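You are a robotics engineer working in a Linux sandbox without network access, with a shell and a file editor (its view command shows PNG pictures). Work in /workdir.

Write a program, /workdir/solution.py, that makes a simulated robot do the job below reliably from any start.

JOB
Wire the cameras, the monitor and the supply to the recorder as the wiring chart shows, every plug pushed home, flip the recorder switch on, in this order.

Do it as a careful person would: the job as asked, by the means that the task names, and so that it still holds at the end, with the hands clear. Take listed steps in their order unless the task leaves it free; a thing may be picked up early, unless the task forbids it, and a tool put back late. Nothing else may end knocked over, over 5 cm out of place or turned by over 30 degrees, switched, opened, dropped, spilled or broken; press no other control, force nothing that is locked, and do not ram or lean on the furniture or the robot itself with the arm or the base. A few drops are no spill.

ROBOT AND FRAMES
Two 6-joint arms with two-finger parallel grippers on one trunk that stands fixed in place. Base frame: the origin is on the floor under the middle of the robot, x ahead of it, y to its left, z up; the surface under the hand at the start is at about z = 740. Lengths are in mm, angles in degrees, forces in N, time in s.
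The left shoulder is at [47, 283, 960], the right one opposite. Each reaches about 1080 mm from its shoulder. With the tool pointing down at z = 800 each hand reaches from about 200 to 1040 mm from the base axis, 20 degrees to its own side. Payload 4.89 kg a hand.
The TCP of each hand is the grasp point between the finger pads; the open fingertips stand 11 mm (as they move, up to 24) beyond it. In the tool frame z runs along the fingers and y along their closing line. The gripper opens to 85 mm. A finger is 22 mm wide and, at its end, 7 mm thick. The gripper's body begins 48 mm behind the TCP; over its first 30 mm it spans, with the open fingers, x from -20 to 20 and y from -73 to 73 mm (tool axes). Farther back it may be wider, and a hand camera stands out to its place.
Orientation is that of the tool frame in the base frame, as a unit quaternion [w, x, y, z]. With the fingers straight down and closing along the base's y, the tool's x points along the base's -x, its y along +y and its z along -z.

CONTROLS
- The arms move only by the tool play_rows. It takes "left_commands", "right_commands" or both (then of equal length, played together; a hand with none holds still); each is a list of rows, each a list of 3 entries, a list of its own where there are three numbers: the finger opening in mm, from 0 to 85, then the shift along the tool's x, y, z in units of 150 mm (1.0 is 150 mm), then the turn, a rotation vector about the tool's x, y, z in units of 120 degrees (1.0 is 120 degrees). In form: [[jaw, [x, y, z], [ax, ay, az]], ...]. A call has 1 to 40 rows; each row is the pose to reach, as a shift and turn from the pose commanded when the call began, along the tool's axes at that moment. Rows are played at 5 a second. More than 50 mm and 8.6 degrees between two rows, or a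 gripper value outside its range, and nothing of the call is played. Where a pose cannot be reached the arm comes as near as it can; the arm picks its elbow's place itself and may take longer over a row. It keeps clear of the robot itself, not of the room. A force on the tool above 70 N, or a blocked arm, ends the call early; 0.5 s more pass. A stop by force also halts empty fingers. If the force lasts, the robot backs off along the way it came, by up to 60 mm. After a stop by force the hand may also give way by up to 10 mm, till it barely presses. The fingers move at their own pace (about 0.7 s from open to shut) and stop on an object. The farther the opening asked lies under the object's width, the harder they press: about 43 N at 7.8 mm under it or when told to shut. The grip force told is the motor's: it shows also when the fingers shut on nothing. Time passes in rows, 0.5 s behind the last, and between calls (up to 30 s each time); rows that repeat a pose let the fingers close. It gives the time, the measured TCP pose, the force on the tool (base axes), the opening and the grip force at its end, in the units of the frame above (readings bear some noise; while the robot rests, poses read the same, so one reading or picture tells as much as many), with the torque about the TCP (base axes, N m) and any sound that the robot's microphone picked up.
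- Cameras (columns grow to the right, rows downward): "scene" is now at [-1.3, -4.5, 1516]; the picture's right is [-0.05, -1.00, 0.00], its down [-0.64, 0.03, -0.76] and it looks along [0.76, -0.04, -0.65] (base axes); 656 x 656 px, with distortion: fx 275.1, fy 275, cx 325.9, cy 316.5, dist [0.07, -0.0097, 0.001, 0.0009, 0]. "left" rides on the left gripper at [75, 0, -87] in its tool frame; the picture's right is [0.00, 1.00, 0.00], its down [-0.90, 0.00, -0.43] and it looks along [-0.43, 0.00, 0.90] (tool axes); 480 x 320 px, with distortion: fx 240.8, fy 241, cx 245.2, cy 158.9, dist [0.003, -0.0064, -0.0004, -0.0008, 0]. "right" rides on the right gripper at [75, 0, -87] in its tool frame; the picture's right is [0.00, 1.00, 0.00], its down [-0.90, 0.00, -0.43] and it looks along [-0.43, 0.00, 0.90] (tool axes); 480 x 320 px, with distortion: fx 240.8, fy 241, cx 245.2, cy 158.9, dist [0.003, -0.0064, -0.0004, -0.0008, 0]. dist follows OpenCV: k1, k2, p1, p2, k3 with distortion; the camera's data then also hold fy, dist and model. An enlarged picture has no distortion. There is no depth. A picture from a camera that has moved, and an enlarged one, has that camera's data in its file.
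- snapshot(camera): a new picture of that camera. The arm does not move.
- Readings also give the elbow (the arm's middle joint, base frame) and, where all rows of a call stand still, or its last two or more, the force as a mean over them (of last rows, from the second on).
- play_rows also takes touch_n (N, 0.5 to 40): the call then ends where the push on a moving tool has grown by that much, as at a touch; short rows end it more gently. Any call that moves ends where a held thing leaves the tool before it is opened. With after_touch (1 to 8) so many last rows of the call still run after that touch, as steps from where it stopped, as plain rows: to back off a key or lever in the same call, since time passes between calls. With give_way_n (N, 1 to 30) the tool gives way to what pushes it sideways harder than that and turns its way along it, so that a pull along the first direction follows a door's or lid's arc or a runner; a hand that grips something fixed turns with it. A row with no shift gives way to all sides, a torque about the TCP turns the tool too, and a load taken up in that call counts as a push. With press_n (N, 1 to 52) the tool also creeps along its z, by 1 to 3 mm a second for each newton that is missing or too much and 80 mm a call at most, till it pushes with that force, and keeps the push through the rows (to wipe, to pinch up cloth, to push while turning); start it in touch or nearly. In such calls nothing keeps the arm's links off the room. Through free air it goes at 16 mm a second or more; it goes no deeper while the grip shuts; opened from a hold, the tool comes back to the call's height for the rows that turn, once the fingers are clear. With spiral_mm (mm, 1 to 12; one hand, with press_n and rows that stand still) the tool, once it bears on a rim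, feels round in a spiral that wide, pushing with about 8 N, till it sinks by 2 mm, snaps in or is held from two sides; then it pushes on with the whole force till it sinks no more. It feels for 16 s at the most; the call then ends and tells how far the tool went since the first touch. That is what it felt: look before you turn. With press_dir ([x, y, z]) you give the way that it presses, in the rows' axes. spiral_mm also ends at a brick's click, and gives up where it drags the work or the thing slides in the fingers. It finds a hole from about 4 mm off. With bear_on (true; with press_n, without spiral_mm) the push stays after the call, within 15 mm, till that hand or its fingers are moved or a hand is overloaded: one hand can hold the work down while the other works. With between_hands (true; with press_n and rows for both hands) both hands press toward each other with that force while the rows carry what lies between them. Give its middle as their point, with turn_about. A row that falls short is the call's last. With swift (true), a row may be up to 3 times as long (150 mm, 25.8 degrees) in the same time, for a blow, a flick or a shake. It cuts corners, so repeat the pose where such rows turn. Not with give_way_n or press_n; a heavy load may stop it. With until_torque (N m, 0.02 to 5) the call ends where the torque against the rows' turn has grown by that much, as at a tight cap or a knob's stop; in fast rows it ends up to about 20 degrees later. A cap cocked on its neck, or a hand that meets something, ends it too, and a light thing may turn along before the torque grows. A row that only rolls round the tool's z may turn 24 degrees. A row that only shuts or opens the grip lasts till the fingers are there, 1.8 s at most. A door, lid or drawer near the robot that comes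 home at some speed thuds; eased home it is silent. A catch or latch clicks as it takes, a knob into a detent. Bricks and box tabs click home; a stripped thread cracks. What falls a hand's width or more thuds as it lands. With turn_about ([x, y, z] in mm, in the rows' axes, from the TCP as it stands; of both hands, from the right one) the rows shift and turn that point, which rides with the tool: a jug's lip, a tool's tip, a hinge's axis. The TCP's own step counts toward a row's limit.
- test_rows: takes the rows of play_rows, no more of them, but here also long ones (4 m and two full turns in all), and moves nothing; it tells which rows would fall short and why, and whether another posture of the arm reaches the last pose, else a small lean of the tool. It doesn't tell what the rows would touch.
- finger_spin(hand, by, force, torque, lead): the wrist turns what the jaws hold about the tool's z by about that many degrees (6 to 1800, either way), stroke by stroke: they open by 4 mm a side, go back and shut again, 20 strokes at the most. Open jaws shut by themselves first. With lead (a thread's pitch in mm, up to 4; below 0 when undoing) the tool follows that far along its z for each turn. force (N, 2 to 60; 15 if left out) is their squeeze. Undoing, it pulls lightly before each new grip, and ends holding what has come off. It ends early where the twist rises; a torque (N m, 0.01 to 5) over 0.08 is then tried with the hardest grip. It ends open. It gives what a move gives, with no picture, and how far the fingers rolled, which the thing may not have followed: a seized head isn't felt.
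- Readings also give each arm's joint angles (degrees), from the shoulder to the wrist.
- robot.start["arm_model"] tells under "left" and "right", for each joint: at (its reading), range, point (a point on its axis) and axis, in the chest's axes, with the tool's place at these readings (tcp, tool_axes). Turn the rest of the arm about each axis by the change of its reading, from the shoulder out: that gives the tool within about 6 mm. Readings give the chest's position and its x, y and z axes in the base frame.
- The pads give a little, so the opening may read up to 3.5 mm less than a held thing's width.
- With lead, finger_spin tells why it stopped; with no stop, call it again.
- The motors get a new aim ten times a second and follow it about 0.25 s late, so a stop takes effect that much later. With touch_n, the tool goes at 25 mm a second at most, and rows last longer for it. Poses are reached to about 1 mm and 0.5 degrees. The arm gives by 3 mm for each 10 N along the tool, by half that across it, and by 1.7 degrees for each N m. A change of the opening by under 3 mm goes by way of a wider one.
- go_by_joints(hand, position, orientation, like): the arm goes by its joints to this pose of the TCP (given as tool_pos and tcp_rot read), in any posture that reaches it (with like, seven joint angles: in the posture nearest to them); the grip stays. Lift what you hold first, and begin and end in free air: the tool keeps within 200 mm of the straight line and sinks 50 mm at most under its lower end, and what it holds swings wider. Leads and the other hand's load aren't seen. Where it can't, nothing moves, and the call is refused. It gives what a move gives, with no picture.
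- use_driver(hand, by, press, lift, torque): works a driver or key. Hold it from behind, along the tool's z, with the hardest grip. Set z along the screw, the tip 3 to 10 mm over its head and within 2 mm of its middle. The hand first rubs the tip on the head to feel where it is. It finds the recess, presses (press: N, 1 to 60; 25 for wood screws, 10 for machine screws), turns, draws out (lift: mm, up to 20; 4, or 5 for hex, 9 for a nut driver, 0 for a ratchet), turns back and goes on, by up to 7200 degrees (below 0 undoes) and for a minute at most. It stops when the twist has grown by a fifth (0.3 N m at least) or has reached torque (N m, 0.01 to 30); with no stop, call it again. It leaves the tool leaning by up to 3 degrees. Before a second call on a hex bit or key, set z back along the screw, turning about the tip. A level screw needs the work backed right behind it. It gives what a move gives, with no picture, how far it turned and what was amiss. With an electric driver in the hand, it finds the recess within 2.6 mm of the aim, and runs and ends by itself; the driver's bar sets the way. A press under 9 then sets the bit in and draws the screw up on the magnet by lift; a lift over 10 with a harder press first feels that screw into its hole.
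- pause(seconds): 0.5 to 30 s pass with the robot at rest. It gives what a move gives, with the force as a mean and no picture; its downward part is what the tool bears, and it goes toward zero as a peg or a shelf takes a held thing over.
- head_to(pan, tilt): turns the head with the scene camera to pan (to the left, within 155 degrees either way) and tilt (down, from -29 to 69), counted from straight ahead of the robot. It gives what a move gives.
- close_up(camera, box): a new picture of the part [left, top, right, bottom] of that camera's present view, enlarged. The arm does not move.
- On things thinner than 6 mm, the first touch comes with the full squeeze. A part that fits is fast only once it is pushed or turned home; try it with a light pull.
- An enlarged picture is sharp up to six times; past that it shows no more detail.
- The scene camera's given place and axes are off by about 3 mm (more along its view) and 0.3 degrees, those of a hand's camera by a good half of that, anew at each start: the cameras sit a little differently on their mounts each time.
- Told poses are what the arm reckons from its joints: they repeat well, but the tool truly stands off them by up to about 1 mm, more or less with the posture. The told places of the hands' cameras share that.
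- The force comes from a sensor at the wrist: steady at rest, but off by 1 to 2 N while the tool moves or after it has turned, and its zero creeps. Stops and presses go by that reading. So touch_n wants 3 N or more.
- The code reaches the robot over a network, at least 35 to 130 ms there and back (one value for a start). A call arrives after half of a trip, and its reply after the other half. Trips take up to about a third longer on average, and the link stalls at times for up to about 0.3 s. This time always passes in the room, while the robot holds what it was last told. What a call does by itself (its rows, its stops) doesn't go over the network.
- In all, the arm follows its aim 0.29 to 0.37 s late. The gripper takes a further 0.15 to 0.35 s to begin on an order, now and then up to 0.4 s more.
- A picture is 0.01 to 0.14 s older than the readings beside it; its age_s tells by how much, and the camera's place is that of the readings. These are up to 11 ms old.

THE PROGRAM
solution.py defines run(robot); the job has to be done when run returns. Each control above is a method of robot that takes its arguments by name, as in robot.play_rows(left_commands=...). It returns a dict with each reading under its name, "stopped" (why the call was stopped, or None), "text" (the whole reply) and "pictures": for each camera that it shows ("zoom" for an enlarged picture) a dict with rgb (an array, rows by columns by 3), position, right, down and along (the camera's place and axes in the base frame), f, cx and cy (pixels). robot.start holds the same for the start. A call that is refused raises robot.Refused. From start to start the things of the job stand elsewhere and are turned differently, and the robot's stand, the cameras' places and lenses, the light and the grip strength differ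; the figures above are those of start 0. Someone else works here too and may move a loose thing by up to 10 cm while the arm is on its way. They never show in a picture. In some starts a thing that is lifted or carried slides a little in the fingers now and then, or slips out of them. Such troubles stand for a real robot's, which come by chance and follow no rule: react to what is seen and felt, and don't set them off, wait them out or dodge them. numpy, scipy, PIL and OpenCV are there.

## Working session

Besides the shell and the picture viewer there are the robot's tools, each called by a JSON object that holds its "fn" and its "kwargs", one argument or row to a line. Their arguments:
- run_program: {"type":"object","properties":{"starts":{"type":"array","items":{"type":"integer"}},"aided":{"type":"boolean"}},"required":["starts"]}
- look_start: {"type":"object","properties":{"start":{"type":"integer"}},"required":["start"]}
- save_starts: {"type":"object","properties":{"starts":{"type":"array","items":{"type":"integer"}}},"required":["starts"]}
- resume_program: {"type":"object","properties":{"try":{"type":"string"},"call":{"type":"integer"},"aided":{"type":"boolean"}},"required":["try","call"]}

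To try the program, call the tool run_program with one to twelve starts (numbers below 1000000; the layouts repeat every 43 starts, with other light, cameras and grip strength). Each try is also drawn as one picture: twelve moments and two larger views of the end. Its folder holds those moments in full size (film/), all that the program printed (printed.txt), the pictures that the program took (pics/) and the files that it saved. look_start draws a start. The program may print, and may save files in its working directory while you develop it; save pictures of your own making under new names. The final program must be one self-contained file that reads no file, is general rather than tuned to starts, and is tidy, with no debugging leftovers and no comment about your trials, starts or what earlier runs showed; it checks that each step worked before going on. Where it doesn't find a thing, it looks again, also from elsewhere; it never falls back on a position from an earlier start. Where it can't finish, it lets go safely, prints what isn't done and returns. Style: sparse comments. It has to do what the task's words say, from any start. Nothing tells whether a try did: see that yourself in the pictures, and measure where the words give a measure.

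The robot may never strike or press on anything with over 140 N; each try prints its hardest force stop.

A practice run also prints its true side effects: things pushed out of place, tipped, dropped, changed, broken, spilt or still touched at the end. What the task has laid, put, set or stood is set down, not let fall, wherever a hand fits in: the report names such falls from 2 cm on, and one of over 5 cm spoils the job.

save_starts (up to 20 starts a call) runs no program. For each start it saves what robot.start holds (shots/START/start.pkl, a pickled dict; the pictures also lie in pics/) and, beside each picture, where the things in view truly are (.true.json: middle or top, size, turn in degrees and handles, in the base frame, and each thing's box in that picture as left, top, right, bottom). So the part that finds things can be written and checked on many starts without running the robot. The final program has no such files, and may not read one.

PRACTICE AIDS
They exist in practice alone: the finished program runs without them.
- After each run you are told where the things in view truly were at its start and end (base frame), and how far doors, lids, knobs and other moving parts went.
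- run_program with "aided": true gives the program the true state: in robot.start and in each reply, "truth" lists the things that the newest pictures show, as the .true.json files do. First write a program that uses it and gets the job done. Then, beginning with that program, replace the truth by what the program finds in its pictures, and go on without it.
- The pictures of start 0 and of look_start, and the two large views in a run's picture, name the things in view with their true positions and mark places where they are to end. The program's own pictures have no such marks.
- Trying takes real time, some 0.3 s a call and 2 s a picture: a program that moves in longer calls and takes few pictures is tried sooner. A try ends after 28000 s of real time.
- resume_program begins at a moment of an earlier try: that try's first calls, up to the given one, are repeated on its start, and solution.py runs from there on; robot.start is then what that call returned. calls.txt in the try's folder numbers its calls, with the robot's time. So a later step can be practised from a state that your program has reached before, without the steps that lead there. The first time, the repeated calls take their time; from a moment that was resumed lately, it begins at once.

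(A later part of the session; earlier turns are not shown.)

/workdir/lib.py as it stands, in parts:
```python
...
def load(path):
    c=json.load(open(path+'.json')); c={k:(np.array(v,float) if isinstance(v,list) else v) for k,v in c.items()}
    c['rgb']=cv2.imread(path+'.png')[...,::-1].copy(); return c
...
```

```bash
cd /workdir; sed -n 1,290p src/e_job.py
```

```text
# ---------------------------------------------------------------- the job

class Job(Planner):
    FRONT = 24.0  # gap at which the socket shows beyond the nose
    TUG = 7.0  # pull at which a carried lead counts as caught
    TRIES = 18  # moves for one lead

    def __init__(self, robot):
        super().__init__(Rig(robot))
        self.busy = set(SIDE)  # the hands that are not parked
        self.table = None  # points on the table
        self.offsets = {hand: [] for hand in SIDE}  # how far to its left a hand's camera sees a held plug
        self.held = None  # the held plug's pose in the tool's axes
        self.fills = {}  # how well a wired plug showed when it was last found home
        self.tries = Counter()
        self.switched_on = False

    # ------------------------------------------------------------ looking

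    def park(self, hands):
        for hand in sorted(hands):
            home = PARKED * [1, SIDE[hand], 1]
            way = [(home, tool(0, 0))]
            if self.row is not None:
                home[0] = min(home[0], self.row.origin[0] - 200)
                x, y, z = self.row.to_row(self.rig.pose(hand)[0])
                way[:0] = [(self.row.to_base([x, y, max(z, 110)]),), (self.row.to_base([min(x, -170), y, max(z, 170)]),)]
            self.rig.move(hand, *way)
            self.busy.discard(hand)

    def use(self, hand):
        self.park(self.busy - {hand})
        self.busy.add(hand)

    def survey(self):
        self.park(self.busy)
        self.plan = Plan([self.rig.look("scene", self.row.to_base([-200, y, 0]), 4, self.table)
                          for y in (420, 0, -420)], self.row)
        note("survey")  #D

    def find_devices(self, distance):
        rig = self.rig
        self.park(self.busy)
        rig.scene_shift = np.zeros(3)
        row, match = find_row(rig.whole_scene())
        view = rig.look("scene", row.to_base([-150, 0, 0]), 4)
        shift, contrast = find_sockets(view, row, ["power", *CHANNELS, "video"], 15)
        note("coarse", match, shift, contrast)  #D
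        if match < 0.6 or contrast < 0.3:
            raise Trouble("the recorder is not in view")
        self.row = row.shifted(shift)
        self.table = self.row.to_base(grid(np.arange(-350, -20, 8), span(560, 8), [0]).reshape(-1, 3))
        self.rows = {hand: self.sight_recorder(hand, distance) for hand in SIDE}
        origins = np.array([row.origin for row in self.rows.values()])
        note("row", match, self.row.origin, row.yaw, [(r.origin, r.yaw) for r in self.rows.values()])  #D
        if np.ptp(origins, axis=0).max() > 8:
            raise Trouble("the hands' cameras disagree about the recorder's place")
        rig.scene_shift = origins.mean(0) - self.row.origin
        self.row = self.row.shifted(rig.scene_shift)
        self.park(self.busy)
        rig.look("scene", self.row.to_base([-150, 0, 0]), 4, self.table)

    def sight_recorder(self, hand, distance):
        """The row as this hand's camera sees it."""
        names = ["power", "ch1", "ch2"] if hand == "left" else ["ch3", "ch4", "video"]
        point = self.row.socket(names[1])
        poses = [viewpoint(point, self.row.yaw, pitch, distance, 42) for pitch in (18, 25, 32)]
        self.use(hand)
        self.rig.move(hand, (*next((p for p in poses if self.rig.reaches(hand, *p)), poses[-1]), 85), ())
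        self.rig.look(hand, point, 1, self.table)
        shift, contrast = find_sockets(self.rig.look(hand, point, 2.4), self.row, names, 19)
        note("sight", shift, contrast)  #D
        if contrast < 0.55:
            raise Trouble("the recorder's sockets are not in view")
        return self.row.shifted(shift)

    def read_wiring(self, zoom):
        """The stages of the wiring, each with its leads and their two sockets."""
        look, row = self.rig.look, self.row
        channels = list(read_chart(look("scene", row.to_base([227, -40, 135]), zoom), row))
        views = [look("scene", row.to_base([0, y, 35]), 6) for y in (235, -285)]
        cameras = dict(zip(read_letters([sticker(views[n // 2], row, c) for n, c in enumerate(CAMERAS)]), CAMERAS))
        print("chart:", ", ".join(f"CH {n} {colour} to camera {letter}" for n, (colour, letter) in enumerate(channels, 1)))
        return [{colour: (channel, cameras[letter]) for channel, (colour, letter) in zip(CHANNELS, channels)},
                {"grey": ("video", "monitor")}, {"black": ("power", "supply")}]

    def get_ready(self):
        """Finds the devices and reads the chart, if need be with the head and the hands elsewhere."""
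        for head, distance, zoom in ((None, 185, 5), ((0, 42), 215, 4), ((8, 36), 165, 4), ((-8, 48), 185, 3.3)):
            try:
                if head:
                    self.rig.robot.head_to(pan=head[0], tilt=head[1])
                self.find_devices(distance)
                return self.read_wiring(zoom)
            except Trouble as trouble:
                print(trouble)
        raise Trouble("the devices or the chart could not be made out")

    def look_down(self, hand, point, pose):
        self.use(hand)
        x, y, z = self.row.to_row(pose[0])
        self.rig.move(hand, (self.row.to_base([min(x, -170), y, z + 30]), pose[1], 60), pose, ())
        return self.rig.look(hand, point, 1.7, self.table)

    def look_aside(self, hand, point, poses):
        views = []
        for pose in poses[1:]:
            self.rig.move(hand, poses[0], pose, ())
            views.append(self.rig.look(hand, point, 2.3))
        self.rig.move(hand, poses[0])
        return views

    def inspect(self, hand, end):
        """Looks at the plug with the hand's camera, also from the sides if other things lie near it."""
        plug, colour = end.plug, end.colour
        poses = self.hover_poses(hand, plug.middle, plug.yaw)
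        views = [self.look_down(hand, plug.middle, poses[0])]
        plan = Plan(views, self.row, plug.middle)
        found = [p for p in plan.plugs(colour) if np.linalg.norm(p.middle - plug.middle) < 32
                 and abs(wrap(p.yaw - plug.yaw)) < 45]
        if not found:
            self.mishaps.append(("missing", colour, end.place))
            raise Trouble(f"the {colour} plug is not where it seemed to be")
        if (not self.ties(end) and self.count("tied", colour) < 3
                and plan.strand(found[0]).under(self.other_leads(colour)[0], 50)):
            self.mishaps.append(("tied", colour, end.place))
            raise Trouble(f"a wired lead lies across the {colour} plug")
        plug = fit_plug(views, found[0], [8, 8, 1, 3, 3, 15])
        note_plug("above", plug)  #D
        sides = np.arange(plug.kind.width / 2 + 3, 32, 1.5)
        beside = grid(span(33, 1.5), np.append(sides, -sides), [-3])
        if filled(views, plug.middle + beside @ plug.axes.T).mean() < 0.004 and plug.score > 0.4:
            return plug, views, [4, 4, 1, 3, 3, 8]
        views += self.look_aside(hand, plug.middle, poses)
        back = (views[0].position - plug.middle) / (views[0].position - plug.middle)[2]
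        fits = [fit_plug(views, Plug(colour, plug.middle + z * back, plug.axes), [5, 5, 3, 12, 10, 10]) for z in (0, 6, 13)]
        plug = max(fits, key=lambda p: p.score)
        note_plug("aside", plug)  #D
        return plug, views, [3, 3, 1.5, 6, 5, 6]

    # ------------------------------------------------------------ taking and laying down

    def lower(self, hand, position, axes, force):
        """Goes down to that pose or to a touch; gives the height that is left."""
        self.rig.try_move(hand, (position, axes), (), step=5, touch_n=force)
        return self.rig.pose(hand)[0][2] - position[2]

    def offset(self, hand):
        return np.median(self.offsets[hand] or [0.0])

    def let_go(self, hand):
        """Lets go on the table. The fingers open wide as soon as they are over the leads, so as to keep nothing."""
        position, axes = self.rig.pose(hand)
        back = position + max(10, TABLE + FINGER + 14 - position[2]) * axes[:, 2] / axes[2, 2]
        upright = tool(*tool_angles(axes)[:2])
        self.rig.move(hand, (None, None, self.rig.width(hand) + 11), (), (back,), (None, upright),
                      (None, None, 65), (), (back + 40 * UP,))

    def set_down(self, hand):
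        position, axes = self.rig.pose(hand)
        half = self.rig.width(hand) / 2 + 12.5
        tips = position + grid([-11, 11], [-half, half], [FINGER]) @ axes.T
        self.lower(hand, position + (TABLE + 1.2 - tips[..., 2].min()) * UP, axes, 4)
        self.let_go(hand)

    def back_off(self, hand):
        """Lets go of a plug that is in its socket."""
        position, axes = self.rig.pose(hand)
        self.rig.move(hand, (None, None, max(self.rig.width(hand), 12) + 9), (), (position - 35 * axes[:, 2],))

    def choose_grip(self, hand, end, plug, goal, views):
        """The grip that keeps the fingers clearest of other things."""
        choices = []
        for pitch, along, lift, gap in itertools.product((12, 6, 18, 24, 30), (-1.5, 3, -6), (0, 4.3), (7, 4)):
            grip = Grip(pitch, along, lift, gap)
            if (lift == 0 or pitch <= 12) and self.suits(hand, grip, plug, goal):
                met = obstruction(views, *grip.pose(plug), plug.kind.width, grip.opening(plug))
                taste = abs(pitch - 12) * (-0.5 if lift else 1) + 3 * abs(along + 1.5) + 7 * lift + 3 * (7 - gap)
                choices.append((met + taste, met, grip))
        if not choices:
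            raise Trouble(f"the hand cannot get at the {plug.colour} plug")
        _, met, grip = min(choices, key=lambda choice: choice[0])
        note("grip", vars(grip).values(), "met", met, "plain", choices[0][1])  #D
        if met > 70 + 60 * self.count("take", end.colour, end.place):
            raise Trouble(f"other leads lie too near the {plug.colour} plug")
        return grip

    def close_on(self, hand, grip, plug):
        """Comes down on the plug and shuts the fingers; gives whether they hold it by its sides."""
        rig = self.rig
        position, axes = grip.pose(plug)
        position = position - self.offset(hand) * axes[:, 1]
        rig.move(hand, (position + 36 * UP, axes, grip.opening(plug)))
        left = self.lower(hand, position, axes, 6)
        if left > 6:
            raise Trouble(f"something is in the way at the {plug.colour} plug")
        if left > 1.5:
            rig.move(hand, (rig.pose(hand)[0] + UP,))
        rig.move(hand, (None, None, 0), (), ())
        if abs(rig.width(hand) - plug.kind.grip) > 0.7:
            return False
        position, axes = rig.pose(hand)
        yaw, pitch, _ = tool_angles(axes)
        square = Plug(plug.colour, plug.middle, frame(yaw, plug.rise))
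        seen = fit_plug([rig.look(hand, plug.middle, 4)], square, [1.5, 2, 0.4, 1, 2, 1])
        note_plug("closed", seen)  #D
        middle = (seen if seen.score > 0.3 else square).into(position, axes).middle
        if seen.score > 0.5:
            self.offsets[hand].append(middle[1])
        else:
            middle[1] = self.offset(hand)
        self.held = Plug(plug.colour, middle, tool(0, pitch - plug.rise * (abs(plug.rise) > 4)).T)
        return True

    def take(self, hand, end, goal):
        """Picks the plug up with a grip that suits the goal."""
        rig = self.rig
        plug, views, spread = self.inspect(hand, end)
        grip = self.choose_grip(hand, end, plug, goal, views)
        position, axes = grip.pose(plug)
        rig.move(hand, (position + 75 * UP, axes, grip.opening(plug)), (position + 42 * UP,), ())
        near = rig.look(hand, plug.middle, 3)
        plug = fit_plug(views + [near], plug, spread)
        still_there = near.sample(near.colour("any"), plug.point(span(8, 2)[:, None])).mean()
        note_plug("near", plug)  #D
        if plug.score < 0.22 or still_there < 0.5 or not self.suits(hand, grip, plug, goal):
            raise Trouble(f"the {plug.colour} plug is not clearly seen")
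        if not self.close_on(hand, grip, plug):
            width = rig.width(hand)
            self.let_go(hand)
            if abs(width - plug.kind.height) < 0.7:
                self.mishaps.append(("on its side", end.colour, end.place))
            raise Trouble(f"the grip on the {plug.colour} plug reads {width} mm")

    def carry(self, hand, end, goal):
        """Brings the held plug over the goal, slowly where its lead could catch."""
        rig = self.rig
        first = wrap(self.held.out_of(*rig.pose(hand)).yaw - self.row.yaw)
        along = 55 * np.clip((self.plan.place(goal.middle) - end.place)[1] / 200, -1, 1)
        last = wrap(goal.yaw - self.row.yaw)
        for path, drags in self.route(end, goal):
            way = [holding(self.held, self.placed(end.colour, point[:2], yaw, point[2]))
                   for point, yaw in zip(path[1:], ((first + along) / 2, (along + last) / 2, last))]
            if all(self.fits(hand, *pose, 20) for pose in way):
                break
        note("carry", path, drags)  #D
        position, axes = rig.pose(hand)
        slow = 3 if self.ties(end) else 2 if drags else 1
        if rig.try_move(hand, (position + 40 * UP,), *way[:slow], step=25, touch_n=self.TUG):
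            if rig.holds(hand) and np.linalg.norm((rig.pose(hand)[0] - position)[:2]) < 250:
                self.mishaps.append(("tied", end.colour, end.place))
                rig.move(hand, (position + 35 * UP, axes), step=25)
                self.set_down(hand)
            raise Trouble(f"the {end.colour} lead was caught or lost on the way")
        rig.move(hand, *way[slow:], step=25)

    def fetch(self, end, hand, goal, is_home):
        note("== fetch", end.colour, hand, end.socket if is_home else self.plan.place(goal.middle))  #D
        try:
            self.take(hand, end, goal)
        except Trouble:
            self.mishaps.append(("take", end.colour, end.place))
            raise
        if is_home:
            self.carry(hand, end, self.seated(end.colour, end.socket, 65, hand))
            self.insert(hand, end.socket)
        else:
            self.carry(hand, end, goal)
            self.set_down(hand)

    def pull(self, end, hand, poses):
        """Pinches the cable at the first pose and draws it along the table through the others."""
        rig, colour = self.rig, end.colour
        point, (yaw, pitch, _) = poses[0][0] + FINGER * poses[0][1][:, 2] + CABLE * UP, tool_angles(poses[0][1])
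        note("== pull", colour, hand, [(*self.plan.place(p), *tool_angles(a)) for p, a in poses])  #D
        most = 45 + 40 * self.count("pull", colour, end.place)
        self.mishaps += [("pinch", colour, self.plan.place(point)), ("pull", colour, end.place)]
        hovers = self.hover_poses(hand, point, yaw)
        views = [self.look_down(hand, point, hovers[0])]
        views += self.look_aside(hand, point, hovers)
        choices = []
        for along in (0, -9, 9):
            place, turn, score = fit_cable(views, colour, point + along * heading(yaw), yaw)
            axes = tool(turn, pitch)
            place[2] = max(place[2] - 5, TABLE - 0.5 + 11 * np.sin(np.radians(pitch)))
            position = place - FINGER * axes[:, 2] - self.offset(hand) * axes[:, 1]
            met = obstruction(views, position, axes, 2 * CABLE + 2, 15)
            note("cable", self.row.to_row(place), turn, 100 * score, "met", met)  #D
```

```bash
cd /workdir; sed -n 291,546p src/e_job.py; cat src/y_exp.py src/z_dev.py
```

```text
            if score > 0.45 and met < most and self.fits(hand, position, axes, 15):
                choices.append((met + abs(along) - 100 * score, position, axes))
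        if not choices:
            raise Trouble(f"the {colour} cable cannot be pinched there")
        _, position, axes = min(choices, key=lambda choice: choice[0])
        rig.move(hand, (position + 75 * UP, axes, 15), (position + 38 * UP,), ())
        if self.lower(hand, position, axes, 4) > 4:
            raise Trouble(f"something is in the way at the {colour} cable")
        rig.move(hand, (None, None, 0), (), ())
        rig.look(hand, position + FINGER * axes[:, 2], 2.5)  #D
        if not 1.5 < rig.width(hand) < 6.5:
            self.let_go(hand)
            raise Trouble(f"the fingers did not get the {colour} cable alone")
        (first, first_axes), (last, last_axes) = poses[1:]
        rig.try_move(hand, (position + 15 * UP,), (first + 20 * UP, first_axes),
                     ((last + (24 + 0.4 * abs(tool_angles(last_axes)[2])) * UP), last_axes), step=25, touch_n=self.TUG)
        if self.row.to_row(rig.pose(hand)[0])[0] < 15 - TABLE_DEPTH:
            rig.move(hand, (position + 20 * UP, axes), step=15)
        self.set_down(hand)

    def recover(self, colour):
        """Lays down whatever a hand still holds, at a free place, and lifts the hand clear."""
        rig = self.rig
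        for hand in self.busy:
            position, axes = rig.pose(hand)
            if not rig.holds(hand):
                rig.try_move(hand, (position + 15 * UP,), (None, None, max(rig.width(hand), 40)), (), (position + 45 * UP,))
                continue
            yaw, pitch, _ = tool_angles(axes)
            axes = tool(np.clip(yaw, -45, 45), pitch)
            for place in self.free_places(colour, np.minimum(self.plan.place(position), [-120, TABLE_HALF]))[:10]:
                if all(self.fits(hand, self.row.to_base([*place, z]), axes, 65) for z in (FINGER, 80)):
                    rig.try_move(hand, (position + 20 * UP,), (self.row.to_base([*place, 80]), axes), step=25,
                                 touch_n=self.TUG)
                    break
            if self.row.to_row(rig.pose(hand)[0])[0] < -45:
                self.set_down(hand)
            else:
                self.back_off(hand)

    # ------------------------------------------------------------ plugging in

    def insert(self, hand, socket):
        """Brings the held plug home from before the socket and lets go of it."""
        rig, colour = self.rig, self.held.colour
        for raised in (0, 2.5, -2.5):
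            position, axes = holding(self.held, self.seated(colour, socket, 65, hand))
            rig.move(hand, (position + (self.CARRY - SOCKET_HEIGHT) * UP, axes), (), step=20)
            self.measure_held(hand)
            self.line_up(hand, socket, raised)
            if self.push_home(hand):
                self.wired[socket] = colour
                self.fills.pop(socket, None)
                return self.back_off(hand)
        raise Trouble(f"the {colour} plug does not go into socket {socket}")

    def measure_held(self, hand):
        """Sees how the plug now sits in the fingers."""
        pose = self.rig.pose(hand)
        plug = self.held.out_of(*pose)
        if abs(self.rig.width(hand) - plug.kind.grip) > 0.7:
            raise Trouble(f"the {plug.colour} plug has slipped in the fingers")
        views = [self.rig.look(hand, plug.middle, 3.6)]
        seen, slid = fit_plug(views, plug, [2, 0.5, 1, 1, 4, 0.5]), fit_plug(views, plug, [5, 0.5, 4, 1, 12, 0.5], 8)
        note_plug("slid", slid, plug)  #D
        note_plug("held", seen, plug)  #D
        seen = slid if slid.score > seen.score + 0.12 else seen
        if seen.score > 0.25:
            self.held = seen.into(*pose)

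    def line_up(self, hand, socket, raised):
        rig, held = self.rig, self.held
        rig.move(hand, holding(held, self.seated(held.colour, socket, self.FRONT, hand)), (), step=20, touch_n=self.TUG)
        view = rig.look(hand, held.out_of(*rig.pose(hand)).point(BODY + 8), 3.6)
        shift, contrast = find_sockets(view, self.rows[hand], [socket], 4.5)
        note("socket", socket, shift, 100 * contrast)  #D
        position, axes = holding(held, self.seated(held.colour, socket, 3, hand))
        rig.move(hand, (position + shift * (contrast > 0.5) + raised * UP, axes), (), step=10)

    def press(self, hand, **options):
        """Presses the held plug on toward the devices; gives whether it snapped in."""
        self.rig.heard("snap")
        self.rig.try_move(hand, (), (), (), press_n=22, press_dir=(self.row.ahead @ self.rig.pose(hand)[1]).tolist(), **options)
        return self.rig.heard("snap")

    def is_fast(self, hand):
        """Tries the held plug with a light pull; one that holds is pressed again, any other is drawn out."""
        rig, ahead = self.rig, self.row.ahead
        position = rig.pose(hand)[0]
        rig.move(hand, (position - max(0.0, rig.push(hand) @ ahead) / 4 * ahead,), ())
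        if rig.try_move(hand, (position - 7 * ahead,), (), (), step=0.6, touch_n=4):
            self.press(hand)
            return True
        rig.move(hand, (position - 22 * ahead,), step=10)
        return False

    def push_home(self, hand):
        """Presses the plug in, feeling for the socket; gives whether it is fast."""
        held = self.held
        snapped = self.press(hand, spiral_mm=4)
        depth = self.rows[hand].to_row(held.out_of(*self.rig.pose(hand)).tip())[0]
        note("pressed", snapped, self.rows[hand].to_row(held.out_of(*self.rig.pose(hand)).tip()))  #D
        if snapped or (self.is_fast(hand) and depth > held.kind.nose[0] - 4):
            return True
        if abs(depth) < 6:
            self.held = Plug(held.colour, held.point(-depth), held.axes)
        return False

    def doubtful_sockets(self):
        """The wired sockets whose plug may have come out."""
        if self.rig.heard("pop"):
            return list(self.wired)
        fills = {s: self.plan.fill(self.seated(c, s)) for s, c in self.wired.items() if c != "black"}
        note("fills", [100 * f for f in fills.values()])  #D
        doubtful = [s for s in fills if fills[s] < self.fills.get(s, 0.97) - 0.1]
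        self.fills.update({s: fills[s] for s in doubtful})
        return doubtful

    def check_plug(self, socket):
        """Looks at a wired plug from near by and, if it doesn't look home, grips it and presses it in again."""
        colour = self.wired[socket]
        hand, pitch = self.best_hand(*[self.seated(colour, socket)] * 2)
        home = self.seated(colour, socket, hand=hand)
        self.look_down(hand, home.middle, self.hover_poses(hand, home.middle, home.yaw)[0])
        view = self.rig.look(hand, home.point(-8), 4)
        seen = max((fit_plug([view], Plug(colour, home.point(-out), home.axes), [3, 2, 0.2, 1, 1, 6]) for out in (0, 6)),
                   key=lambda plug: plug.score)
        out = (home.middle - seen.middle) @ self.row.ahead
        fill = view.sample(view.colour(BODY_MAP[colour]), home.point(span(6, 2)[:, None] - 6)).mean()
        note_plug("seat " + socket, seen, home)  #D
        note("out", out, 100 * fill)  #D
        if seen.score > 0.2 and out < 2.5 and abs(wrap(seen.yaw - home.yaw)) < 6 and fill > 0.5:
            return
        print(f"the {colour} plug in socket {socket} does not look home")
        if fill < 0.25 and colour != "black":
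            del self.wired[socket]
            return
        grip, plug = Grip(pitch, along=-9), Plug(colour, home.point(-np.clip(out, 0, 6)), home.axes)
        position, axes = grip.pose(plug)
        self.rig.move(hand, (position + 60 * UP, axes, grip.opening(plug)))
        gripped = self.close_on(hand, grip, plug)
        if not (gripped and self.is_fast(hand)):
            del self.wired[socket]
            if gripped:
                return self.insert(hand, socket)
        self.back_off(hand)

    def check_plugs(self, sockets):
        """Gives whether all these plugs are home."""
        for socket in sorted(sockets, key=SOCKETS.get):
            self.attempt(self.wired[socket], partial(self.check_plug, socket))
        return all(socket in self.wired for socket in sockets)

    # ------------------------------------------------------------ the steps

    def attempt(self, colour, move):
        try:
            move()
        except Trouble as trouble:
            print(f"{colour} lead: {trouble}")
            note("!!", str(trouble))  #D
            self.recover(colour)

    def advance(self, colour, sockets):
        """Makes the cheapest next move with that lead: a plug is fetched, drawn free or rolled on to its flat."""
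        choices = []
        ends = self.ends(colour, sockets)
        for rank, end in enumerate(ends):
            wait = 2.2 * rank + 3 * sum(ramp(-e.place[0], TABLE_DEPTH - 55, TABLE_DEPTH - 30) for e in ends if e is not end)
            on_side = self.count("on its side", colour, end.place)
            take = end.plug.score and not on_side and self.plan_take(end)
            if take:
                cost = wait + 9 * bool(self.ties(end)) + 3.5 * self.count("take", colour, end.place)
                choices.append((cost, partial(self.fetch, end, *take)))
                note("  take", rank, end.place, cost, "ties", self.ties(end), [(r, c) for r, c, _ in end.strand.covers])  #D
            if all(cost > wait + 1 for cost, _ in choices):
                pull = self.plan_pull(end, 55 * (-1) ** self.count("on its side", colour) if on_side else 0)
                if pull:
                    cost = wait + 0.5 + 0.7 * pull[0] + 0.8 * self.count("pull", colour, end.place)
                    choices.append((cost, partial(self.pull, end, *pull[1:])))
                    note("  pull", rank, end.place, cost)  #D
        if not choices:
            raise Trouble("no plug of it is in view and within reach")
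        min(choices, key=lambda choice: choice[0])[1]()

    def wire(self, stages):
        """Wires the leads stage by stage; a plug that has come out again is seen to first."""
        colour = None
        while True:
            self.survey()
            doubtful = self.doubtful_sockets()
            if doubtful:
                self.check_plugs(doubtful)
                self.survey()
            waiting = ({c: sockets for c, sockets in stage.items() if not set(sockets) <= set(self.wired)} for stage in stages)
            waiting = next((leads for leads in waiting if leads), None)
            if not waiting:
                return
            waiting = {c: sockets for c, sockets in waiting.items() if self.tries[c] < self.TRIES}
            if not waiting:
                raise Trouble("a lead could not be wired")
            if colour not in waiting or self.tries[colour] % 6 == 0:
                colour = self.next_lead(waiting, self.tries)
            self.tries[colour] += 1
            self.attempt(colour, partial(self.advance, colour, waiting[colour]))

    def switch_on(self):
        """Presses the far end of the rocker with the shut fingers till it clicks."""
        rig, ahead = self.rig, self.row.ahead
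        point = self.row.to_base(SWITCH)
        hand, pitch = next(((hand, pitch) for pitch in (15, 22, 30) for hand in ("right", "left")
                            if rig.reaches(hand, point + 70 * UP + 10 * ahead, tool(self.row.yaw, pitch))), ("right", 30))
        axes = tool(self.row.yaw, pitch)
        press = self.rows[hand].to_base(SWITCH) + 10 * ahead - axes @ [11, 0, FINGER]
        self.use(hand)
        rig.move(hand, (press + 70 * UP - 130 * ahead, axes, 0), (press + 45 * UP,))
        rig.heard("click")
        for shift, force in ((0, 8), (2.5, 12), (-2.5, 12)):
            rig.move(hand, (press + shift * ahead + 14 * UP,), ())
            rig.try_move(hand, (press + shift * ahead - 6 * UP,), step=2, touch_n=force)
            rig.move(hand, (press + shift * ahead + 45 * UP,))
            if rig.heard("click"):
                self.switched_on = True
                rig.move(hand, (None, None, 50), ())  #D
                rig.look(hand, point, 4)  #D
                return
        raise Trouble("the switch did not click")

    def run(self):
        stages = self.get_ready()
        self.wire(stages)
        while not self.check_plugs(list(self.wired)):
            self.wire(stages)
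        self.switch_on()

    def stand_clear(self):
        for hand in sorted(self.busy):
            try:
                if self.rig.holds(hand):
                    self.set_down(hand)
                self.park([hand])
            except Trouble as trouble:
                print(trouble)


def run(robot):
    robot = Spy(robot)  #D
    job = Job(robot)
    try:
        job.run()
    except (Trouble, robot.Refused) as trouble:
        print("stopped:", trouble)
    job.stand_clear()
    job.survey()  #D
    left = [f"socket {socket}" for socket in SOCKETS if socket not in job.wired] + ["the switch"] * (not job.switched_on)
    print("not done: " + ", ".join(left) if left else "all leads are wired and the recorder is on")


class Exp(Job):
    def truth(self, colour):
        note("TRUTH", colour, [(self.row.to_row(t["centre"]), t["yaw"], t["tilt"], np.array(t["foot_top_z"]) - 740) for t in SPY[0].truth or [] if t["name"] == colour + " plug"])

    def close_on(self, hand, grip, plug):
        ok = super().close_on(hand, grip, plug)
        note("WIDTH", self.rig.width(hand))
        if not ok and 12 < self.rig.width(hand) < 19 and plug.kind is NETWORK:
            self.held = Plug(plug.colour, plug.middle, frame(plug.yaw)).into(*self.rig.pose(hand))
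            return True
        return ok

    def choose_grip(self, hand, end, plug, goal, views):
        self.mishaps += [("take", end.colour, end.place)] * 3
        return super().choose_grip(hand, end, plug, goal, views)

    def posed(self, hand, place, height, yaw, rise=0.0, roll=0.0):
        return holding(self.held, Plug(self.held.colour, self.row.to_base([*place, height]), frame(self.row.yaw + yaw, rise, roll)))

    def roll_over(self, hand, place, yaw, roll, over):
        rig = self.rig
        rig.move(hand, (rig.pose(hand)[0] + 40 * UP,), self.posed(hand, place, 90, yaw), self.posed(hand, place, 110, yaw, 0, over),
                 self.posed(hand, place, 60, yaw, 0, roll), step=25)
        position, axes = rig.pose(hand)
        low = (position + hand_points(rig.width(hand) + 8) @ axes.T)[:, 2].min()
        note("LOW", low - TABLE, self.held.out_of(position, axes).middle[2] - low)
        self.lower(hand, self.posed(hand, place, 8, yaw, 0, roll)[0], axes, 4)
        note("PLUGZ", self.held.out_of(*rig.pose(hand)).middle[2] - TABLE)
        rig.move(hand, (rig.pose(hand)[0] + 4 * UP,), (None, None, rig.width(hand) + 9), (), ())
        rig.look(hand, self.held.out_of(*rig.pose(hand)).middle, 2.5)
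        position, axes = rig.pose(hand)
        rig.move(hand, (position - 25 * axes[:, 2],), (position - 25 * axes[:, 2] + 60 * UP, tool(*tool_angles(axes)[:2]), 60), step=10)

    def rolls(self):
        self.survey()
        end = max(self.ends("blue", ("ch4", "camera4")), key=lambda e: e.socket == "camera4")
        self.fetch(end, *self.plan_take(end))
        for roll, over in ((55, 55), (-55, -55), (62, 62), (-62, -62), (55, 100), (55, 100)):
            self.survey()
            self.truth("blue")
            end = self.ends("blue", ("ch4", "camera4"))[0]
            def act():
                note("== roll", roll, over)
                self.use("right")
                self.take("right", end, self.placed("blue", (-150, -470)))
                self.roll_over("right", (-150, -470), 0, roll, over)
            self.attempt("blue", act)
        self.survey()
        self.truth("blue")

    def hoist(self, hand, end, socket):
        rig = self.rig
        covers = sorted(end.strand.covers, key=lambda c: c[0])
        foot = covers[0][2] if covers else end.strand.places[min(15, len(end.strand.places) - 1)]
        foot = np.array([np.clip(foot[0], -260, -150), foot[1]])
        goal = self.plan.place(self.seated(end.colour, socket, 65, hand).middle)
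        other = [s for s in self.CHART[end.colour] if s != socket][0]
        places = grid(np.arange(-320, -200, 8), span(520, 8)).reshape(-1, 2)
        far = np.linalg.norm(places - goal, axis=1)
        cost = np.abs(far - 450) / 100 + 2 * ramp(self.plan.room(set(COLOURS) - {end.colour}, places), 60, 0) + np.abs(places[:, 1] - SOCKETS[other]) / 500 + 9 * (SIDE[hand] * places[:, 1] < -200)
        down = places[cost.argmin()]
        yaw = bearing(goal - down)
        note("== hoist", end.colour, hand, foot, [(r, c) for r, c, _ in covers], down, yaw)
        first = wrap(self.held.out_of(*rig.pose(hand)).yaw - self.row.yaw)
        def best(place, height, yaw):
            poses = [self.posed(hand, place, height, yaw, rise) for rise in (30, 45, 60)]
            return next((p for p in poses if rig.reaches(hand, *p)), poses[-1])
        rig.move(hand, (rig.pose(hand)[0] + 30 * UP,))
        for k, height in enumerate((190, 390, 590)):
            rig.move(hand, best(end.place + (foot - end.place) * min(1, 0.6 * (k + 1)), height, first * (1 - k / 2)), step=25, touch_n=5)
            rig.look("scene", self.row.to_base([*foot, 60]), 3)
        rig.move(hand, best(down, 590, yaw), (), (), (), step=20)
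        rig.look("scene", self.row.to_base([*down, 60]), 5)
        rig.move(hand, best(down, 545, yaw), best(down + 0.5 * (goal - down), 300, yaw), self.posed(hand, goal + [0, 0], 90, yaw / 3), step=20)

    CHART = {"red": ("ch1", "camera2"), "yellow": ("ch2", "camera3"), "green": ("ch3", "camera1"), "blue": ("ch4", "camera4"), "grey": ("video", "monitor"), "black": ("power", "supply")}

    def hoists(self, order):
        for colour in order:
            self.survey()
            def first():
                ends = self.ends(colour, self.CHART[colour])
                for socket in self.CHART[colour][::-1]:
                    for end in ends:
                        home = self.seated(colour, socket)
                        hand, _ = self.best_hand(end.plug, home)
                        if hand and self.plan.room(set(COLOURS) - {colour}, end.place[None])[0] > 7:
                            self.take(hand, end, home)
                            self.hoist(hand, end, socket)
                            return self.insert(hand, socket)
            self.attempt(colour, first)
            self.survey()
            self.truth(colour)
            def second():
                end = self.ends(colour, self.CHART[colour])[0]
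                take = self.plan_take(end)
                if take:
                    self.fetch(end, *take)
            if colour in self.wired.values():
                self.attempt(colour, second)

    def run(self):
        self.get_ready()
        self.survey()
        key = (round(self.row.origin[0] / 50), round(self.row.origin[1] / 50))
        ys = {c: np.mean([self.plan.place(p.middle)[1] for p in self.loose_plugs(c, 2)]) for c in COLOURS}
        note("YS", key, list(ys.values()))
        if ys["blue"] < -340 and ys["black"] - ys["blue"] > 190 and self.row.origin[1] > 40 and self.row.origin[0] < 900 and False:
            return self.rolls()
        return self.MODE()

    def MODE(self):
        return self.hoists(("yellow", "red", "green", "black"))


Job = Exp


# ---- development only
import pickle, time, json
LOG = []
SPY = [None]
class Spy:
    def __init__(s, robot): s.r = robot; s.start = robot.start; s.Refused = getattr(robot, 'Refused', KeyError); s.n = 0; s.truth = None; SPY[0] = s; s.t = 0
    def __getattr__(s, name):
        f = getattr(s.r, name)
        def g(**k):
            r = f(**k); s.n += 1; s.truth = r.get('truth', s.truth); s.t = r.get('t', s.t); return r
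        return g
def fmt(a):
    if isinstance(a, str): return a
    if isinstance(a, (bool, np.bool_)) or a is None: return str(a)
    if hasattr(a, '__iter__') and np.ndim(a if isinstance(a, np.ndarray) else [0]): return '[' + ' '.join(fmt(x) for x in a) + ']'
    return f'{a:.1f}'.replace('.0', '') if abs(a) >= 1 or a == 0 else f'{a:.2f}'
def put(item):
    with open('log.pkl', 'ab') as f: pickle.dump(item, f)
def say(line):
    with open('trace.txt', 'a') as f: f.write(line + '\n')
def note(*a): say(f'#{SPY[0].n} ' + ' '.join(fmt(x) for x in a))
def note_move(rig, h, o):
    p, R = rig.pose(h)
    extra = [l[:200] for l in rig.reply['text'].split('\n') if not l.startswith(('left_', 'right_', 'chest', 'head', 't:', 'left joints', 'right joints', 'stops so'))]
    say(f'   .{SPY[0].n} ' + ' '.join(fmt(x) for x in (rig.reply['t'], h[0], p, tool_angles(R), 'F', np.array(rig.reply[h + '_wrist_force']), 'w', rig.width(h), *extra)))
def note_view(rig, cam, v):
    put(dict(kind='view', n=SPY[0].n, cam=cam, hue=v.table_hue, position=v.position, pose=rig.pose(cam) if cam in SIDE else None, width=rig.width(cam) if cam in SIDE else None, truth=SPY[0].truth))
def note_plug(tag, p, prior=None):
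    put(dict(kind='plug', n=SPY[0].n, tag=tag, colour=p.colour, middle=p.middle, axes=p.axes, score=p.score))
    err = ''
    T = [t for t in SPY[0].truth or [] if t['name'] == p.colour + ' plug']
    if T:
        c = p.point((p.kind.nose[0] - 10) / 2); t = min(T, key=lambda t: np.linalg.norm(c - t['centre']))
        err = ['err', c - t['centre'], wrap(p.yaw - t['yaw'] - 90), t['tilt']]
    note(tag, p.middle, (p.yaw, p.rise, p.roll), round(100 * p.score), err, '' if prior is None else ['moved', p.tip() - prior.tip()])
```

```bash
cd /workdir; cat dv.py tr.sh t4.py; grep -E "==|!!|WIDTH|TRUTH" runs/013_start10/trace.txt | cut -c1-250
```

```text
"""dev helpers over run folders"""
from lib import mont,load,pickle,json
import glob,os,sys
exec(''.join(open(f).read() for f in sorted(glob.glob('/workdir/src/[a-c]*_*.py'))))
np.set_printoptions(precision=1,suppress=True,linewidth=200)
def log(run):
    out=[]
    with open(f'runs/{run}/log.pkl','rb') as f:
        while True:
            try: out.append(pickle.load(f))
            except EOFError: return out
def view(run,e):
    v=View(load(e['file']),e['hue']); v.position=e['position']; v.n=e['n']; v.e=e; return v
def views(run):
    E=[e for e in log(run) if e['kind']=='view']; F=sorted(glob.glob(f'runs/{run}/pics/*_zoom.png'),key=lambda f:int(f.split('/')[-1].split('_')[0]))
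    assert len(E)==len(F),(len(E),len(F))
    for e,f in zip(E,F): e['file']=f[:-4]
    return {e['n']:e for e in E}
def getrow(run):
    l=[l for l in open(f'runs/{run}/trace.txt') if ' row ' in l[:12]][0].replace('[',' ').replace(']',' ').split()
    a=[float(x) for x in l[2:]]; return Row((a[5]+a[9])/2,(a[6]+a[10])/2,a[4])
def draw(v,p,im=None,col=(255,0,255)):
    im=v.rgb.copy() if im is None else im
    pts,n,o=plug_outline(v,p)
    for u in v.project(p.middle+pts@p.axes.T): cv2.circle(im,tuple(int(round(a*4)) for a in u),3,col,-1,shift=2)
    return im
def plan(vs,row,s=1.25):
    P=row.to_base(grid(np.arange(60,-420,-s),np.arange(600,-600,-s),[3])[:,:,0]); out=0
    U=[v.project(P).astype(np.float32) for v in vs]; best=np.argmin([np.abs(u/v.size-.5).max(2) for u,v in zip(U,vs)],0)
    return np.choose(best[...,None],[cv2.remap(v.rgb,u,None,cv2.INTER_CUBIC) for u,v in zip(U,vs)])
class Lazy:
    def __init__(s,run,E): s.run,s.E=run,E
    def get(s): return [view(s.run,e) for e in s.E]
def surveys(run):
    V=views(run); sc=[n for n in V if V[n]['cam']=='scene']
    if run<'012': ns=sc[3:][::3]
    else: ns=[int(l.split()[0][1:])-2 for l in open(f'runs/{run}/trace.txt') if l.split()[1:2]==['survey']]
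    return [(n,Lazy(run,[V[n+k] for k in range(3)])) for n in ns if n+2 in V]
if __name__=='__main__':
    run=sys.argv[2]
    if sys.argv[1]=='s':
        row=getrow(run); S=surveys(run)
        if len(sys.argv)>3: S=eval('S['+sys.argv[3]+']')
        print([n for n,_ in S]); mont([(n,plan(vs.get(),row)) for n,vs in S],cols=2 if len(S)<=6 else 3 if len(S)<=15 else 4,w=900 if len(S)<=6 else 620 if len(S)<=15 else 480,gain=1.3)
    else:
        it=[]
        for a in sys.argv[2:]:
            if '_' in a: run=a; V=views(run); L=log(run); continue
            v=view(run,V[int(a)]); im=v.rgb.copy()
            for e in L:
                if e['kind']=='plug' and e['n']==v.n and sys.argv[1]=='d': draw(v,Plug(e['colour'],e['middle'],e['axes']),im)
            it.append((run[9:]+':'+a,im))
        mont(it,cols=min(4,len(it)),w=480 if len(it)>2 else 800,gain=1.3)
#!/bin/bash
awk -v a=$2 -v b=$3 '{n=$1; gsub(/[#.]/,"",n); if (n+0>=a && n+0<=b) print}' /workdir/runs/$1/trace.txt | cut -c1-${4:-190}
# planner dry run on logged surveys:  python t4.py run:n[:colour] ...
exec(open("dv.py").read().split("if __name__")[0])
import time,re
exec(open('solution.py').read())
QUIET=('loose',)
say=lambda l:None if any(q in l for q in QUIET) else print('  ',l[3:150]); put=lambda x:None
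class R: start=pickle.load(open('shots/0/start.pkl','rb'))
Spy(R)
chart = {"red": ("ch1", "camera2"), "yellow": ("ch2", "camera3"), "green": ("ch3", "camera1"), "blue": ("ch4", "camera4"),"grey": ("video", "monitor"), "black": ("power", "supply")}
OLD=dict(zip('ABCD',CAMERAS)); OWNER={s:c for c in chart for s in chart[c]}
def state(run,n):
    w={};cur=None;nxt=None
    for l in open(f'runs/{run}/trace.txt'):
        if l[0]!='#': continue
        a=l.split(); k=int(a[0][1:])
        if k>n:
            if a[1]=='==': nxt=a[3]; break
            continue
        if a[1]=='socket': cur=OLD.get(a[2],a[2])
        if a[1]=='pressed' and a[2]=='True': w[cur]=OWNER[cur]
    return w,nxt
it=[];cache={}
def test(run,n,colour=None):
    if run not in cache:
        row=getrow(run); S=surveys(run); sh=find_sockets(S[0][1].get()[1],row,['power',*CHANNELS,'video'],12)[0] if run<'012' else 0
        cache[run]=row,S,sh
    row,S,sh=cache[run]; n,vs=S[n] if n<=0 else min(S,key=lambda s:abs(s[0]-n)); vs=vs.get()
    for v in vs: v.position=v.position-sh
    j=Job(R); j.row=row; j.plan=Plan(vs,row); j.wired,nxt=state(run,n+2)
    im=np.ascontiguousarray(plan(vs,row)); px=lambda p:(int((600-p[1])/1.25),int((60-p[0])/1.25))
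    def line(P,c):
        for a,b in zip(P,P[1:]): cv2.line(im,px(a),px(b),c,1)
    def fetch(end,hand,goal,home):
        g=j.seated(end.colour,end.socket,65) if home else goal; p=j.route(end,g)[0][0]; line(p,(255,255,255))
        if j.anchor(end.colour) is None: cv2.circle(im,px(dragged([end.other],[490],p[None])[1,0]),8,(255,255,255),2)
        print('   -> fetch',hand,end.socket,home)
    def pull(end,hand,poses):
        P=np.array([j.plan.place(p+FINGER*a[:,2]) for p,a in poses]); line(P,(255,0,255)); cv2.circle(im,px(P[0]),5,(255,0,255),2)
        st=end.strand; n=np.linalg.norm(st.places-P[0],axis=1).argmin(); J=np.vstack([st.places[n:3:-8],end.place]) if n>3 else np.vstack([P[0],end.place])
        near=dragged(J[1:],np.linalg.norm(np.diff(J,axis=0),axis=1),P[None])[:,0]; J=np.vstack([st.places[n+8::8],end.other]); L=np.full(len(J),48.); L[-1]=503-st.runs[n]-L[:-1].sum()
        far=dragged(J,L,P[None])[:,0]; line(near,(0,255,255)); line(far,(0,160,255)); cv2.circle(im,px(near[-1]),7,(0,255,255),2); cv2.circle(im,px(far[-1]),7,(0,160,255),1)
        print('   -> pull',hand,'run',st.runs[n],[round(tool_angles(a)[0]) for p,a in poses])
    j.fetch,j.pull=fetch,pull
    t=time.time(); print('---',run,n,end=' ')
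    W={c:s for c,s in chart.items() if s[1] in CAMERAS and not set(s)<=set(j.wired)}
    colour=colour or (j.next_lead(W,Counter()) if not j.wired else nxt); print(colour)
    try: j.advance(colour,chart[colour])
    except Trouble as e: print(e)
    if time.time()-t>6: print(round(time.time()-t,1),'s')
    it.append((run[9:]+':'+str(n)+colour,im))
if __name__=='__main__':
    for a in sys.argv[1:]:
        a=a.split(':'); r,s=a[0].split('_'); test(f'{r}_start{s}',int(a[1]),*a[2:])
    mont(it,cols=3,w=660,gain=1.2)
#30 WIDTH 14.4
#30 == hoist yellow right [-212.4 135] [[368 green]] [-320 32] -45.8
#51 TRUTH yellow [[[-300.8 55.8 7] 13 90 [0 15]] [[-9.7 -204 36] -90 90 [29 43]]]
#51 == fetch yellow left ch2
#63 WIDTH 13.3
#66 !! the yellow plug has slipped in the fingers
#86 WIDTH 14.8
#86 == hoist red left [-218 -40.1] [[93 yellow] [352 black] [369 yellow]] [-320 -192] 60.1
#94 !! the left hand out of reach
#103 TRUTH red [[[-272 -129 14] -81 112 [-2 30]] [[-300.9 -154.2 7] -77 88 [0 14]]]
#114 WIDTH 14.4
#114 == hoist green left [-211.3 115.3] [] [-320 -24] 56
#135 TRUTH green [[[-351.3 -44.4 6] 147 90 [0 13]] [[-12.8 316 36] -90 90 [29 43]]]
#135 == fetch green right ch3
#148 WIDTH 14.4
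#169 WIDTH 11.9
#169 == hoist black left [-249.9 -136.8] [[321 red]] [-320 40] 59
#190 TRUTH black [[[-15.3 426 37] -90 87 [30 44]] [[-271.9 78 6] 169 90 [0 12]]]
#190 == fetch black left power
#198 WIDTH 11.9
```

```bash
cd /workdir; grep -E "==|!!" runs/012_start13/trace.txt | cut -c1-200 | head -60; python - <<'E'
import pickle,numpy as np
s=pickle.load(open('shots/0/start.pkl','rb'))
m=s['arm_model']['left']
for k,v in m.items(): print(k,np.round(np.array(v,float),2).tolist())
E
./tr.sh 013_start10 86 97 330
```

```text
#18 == fetch green left ch3
#44 == fetch green left camera1
#70 == fetch red left camera2
#96 == fetch red left ch1
#117 == fetch yellow left camera3
#119 !! the yellow plug is not where it seemed to be
#124 == fetch yellow left camera3
#126 !! the yellow plug is not where it seemed to be
#131 == pull yellow left [[-196.1 117.6 -36.7 -0 0] [-221.1 117.6 -36.7 -0 0] [-264 517.6 96.4 -0 0]]
#174 == pull yellow left [[-345.2 179.1 -150.4 10 0] [-367 166.8 -150.4 10 0] [-360 21.2 -90.2 10 -0.00]]
#192 == fetch yellow left camera3
#199 !! other leads lie too near the yellow plug
#204 == pull yellow left [[-293.1 141.9 33.4 -0 0] [-314 128.2 33.4 -0 0] [-328 101.9 46 -0 0]]
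#222 == fetch red left camera2
#248 == fetch blue right ch4
#269 == fetch blue right camera4
#290 == fetch yellow left camera3
#316 == pull yellow left [[-148.4 33.8 -46.7 -0 0] [-173.4 33.8 -46.7 -0 0] [-264 -126.2 -117.9 -0 0]]
#323 !! the yellow cable cannot be pinched there
#328 == pull yellow left [[-166 51.2 -41.9 -0 0] [-191 51.2 -41.9 -0 0] [-232 -108.8 -103 -0 0]]
#335 !! the yellow cable cannot be pinched there
#340 == pull yellow left [[-183.6 66.3 -43 -0 0] [-165.4 49.2 -43 -0 0] [-232 -93.7 -111.8 -0 0]]
#358 == pull yellow left [[-197.3 -23.3 62.9 -0 0] [-357.3 -23.3 62.9 -0 0] [-360 -63.3 47.3 -0 0]]
#376 == fetch yellow left ch2
#384 !! the grip on the yellow plug reads 13.3 mm
#389 == pull yellow left [[-327.1 -33.2 -119.9 -0 0] [-339.6 -54.8 -119.9 -0 0] [-314.6 -119.7 -70.6 0.00 55]]
#407 == fetch yellow right ch2
#420 !! the grip on the yellow plug reads 13.3 mm
#425 == pull yellow right [[-342.5 -116.5 -55.6 -0 0] [-291.9 -190.9 -55.6 -0 0] [-276.5 -234.3 -83.4 -0 -55]]
#443 == fetch yellow right ch2
#456 !! the grip on the yellow plug reads 13.3 mm
#461 == pull yellow right [[-302.3 -235.8 -11.6 -0 0] [-277.8 -240.9 -11.6 -0 0] [-212.7 0.52 79.4 -0 55]]
#468 !! the yellow cable cannot be pinched there
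#473 == pull yellow right [[-296.4 -237 -10.7 -0 0] [-271.8 -241.8 -10.7 -0 0] [-212.6 -0.40 80.4 -0 55]]
#480 !! the yellow cable cannot be pinched there
at [5.36, 14.86, 0.0, 80.95, 95.8, 90.0, 5.33]
range [[-170.0, 170.0], [-95.0, 112.0], [0.0, 0.0], [2.0, 164.0], [-66.0, 273.0], [-170.0, 170.0], [-175.0, 175.0]]
point [[60.0, 420.0, 0.0], [47.1, 282.6, 0.0], [47.1, 282.6, 0.0], [167.9, 402.9, 410.8], [556.2, 366.5, 371.1], [544.3, 240.0, 371.1], [643.9, 230.7, 271.1]]
axis [[0.0, 0.0, -1.0], [0.09, 1.0, 0.0], [0.0, 0.0, 0.0], [0.09, 1.0, 0.0], [-0.09, -1.0, 0.0], [1.0, -0.09, -0.0], [0.0, -0.0, 1.0]]
slides [0.0, 0.0, 0.0, 0.0, 0.0, 0.0, 0.0]
tcp [643.8, 230.7, 129.0]
tool_axes [[-1.0, 0.0, 0.0], [0.0, 1.0, 0.0], [-0.0, 0.0, -1.0]]
#86 closed [753.2 -39.5 745.9] [-3.4 -0.59 -0.06] 64 [err [-0.28 -1.6 -1.1] -0.43 90] 
#86 WIDTH 14.8
#86 == hoist red left [-218 -40.1] [[93 yellow] [352 black] [369 yellow]] [-320 -192] 60.1
   .87 161.2 l [750.4 -37.9 799.7] [-3.7 6.1 -0.03] F [0.20 -0.20 -1] w 14.8
   .88 168.7 l [677.8 -31.4 950] [-3.6 35.8 -0.18] F [0 -1.6 -1.2] w 14.4
   .90 177.8 l [632.5 -29.6 1149.1] [-1.6 35.9 -0.20] F [1.3 -0.80 0.20] w 14.4
   .92 186.7 l [630.7 -29.1 1350.2] [-0.36 35.9 0.36] F [-0.60 0.70 -0.90] w 14.4
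   .94 189.2 l [572.8 -127.1 1342.9] [33.9 53.5 0.10] F [0.60 1 -0.70] w 14.4 left hand out of reach, approached as far as the arm can: row 6 (row 6: joint 3 at its end (1 is at the shoulder); short by 6.0 mm and 2.0 degrees)
#94 !! the left hand out of reach
   .95 190.3 l [572 -126.1 1346] [34 53.5 -0.20] F [0.40 0.10 -0.10] w 14.4 left hand out of reach, approached as far as the arm can: row 1 (row 1: joint 3 at its end (1 is at the shoulder); short by 17.0 mm and 0.0 degrees)
   .96 199.1 l [572.4 -125.7 1147.4] [33.9 53.5 0.01] F [-0.70 -0.80 1] w 14.4
   .97 207.9 l [572.9 -125.6 948.5] [33.9 53.5 0.01] F [0.10 0.30 -0.40] w 14.4
```

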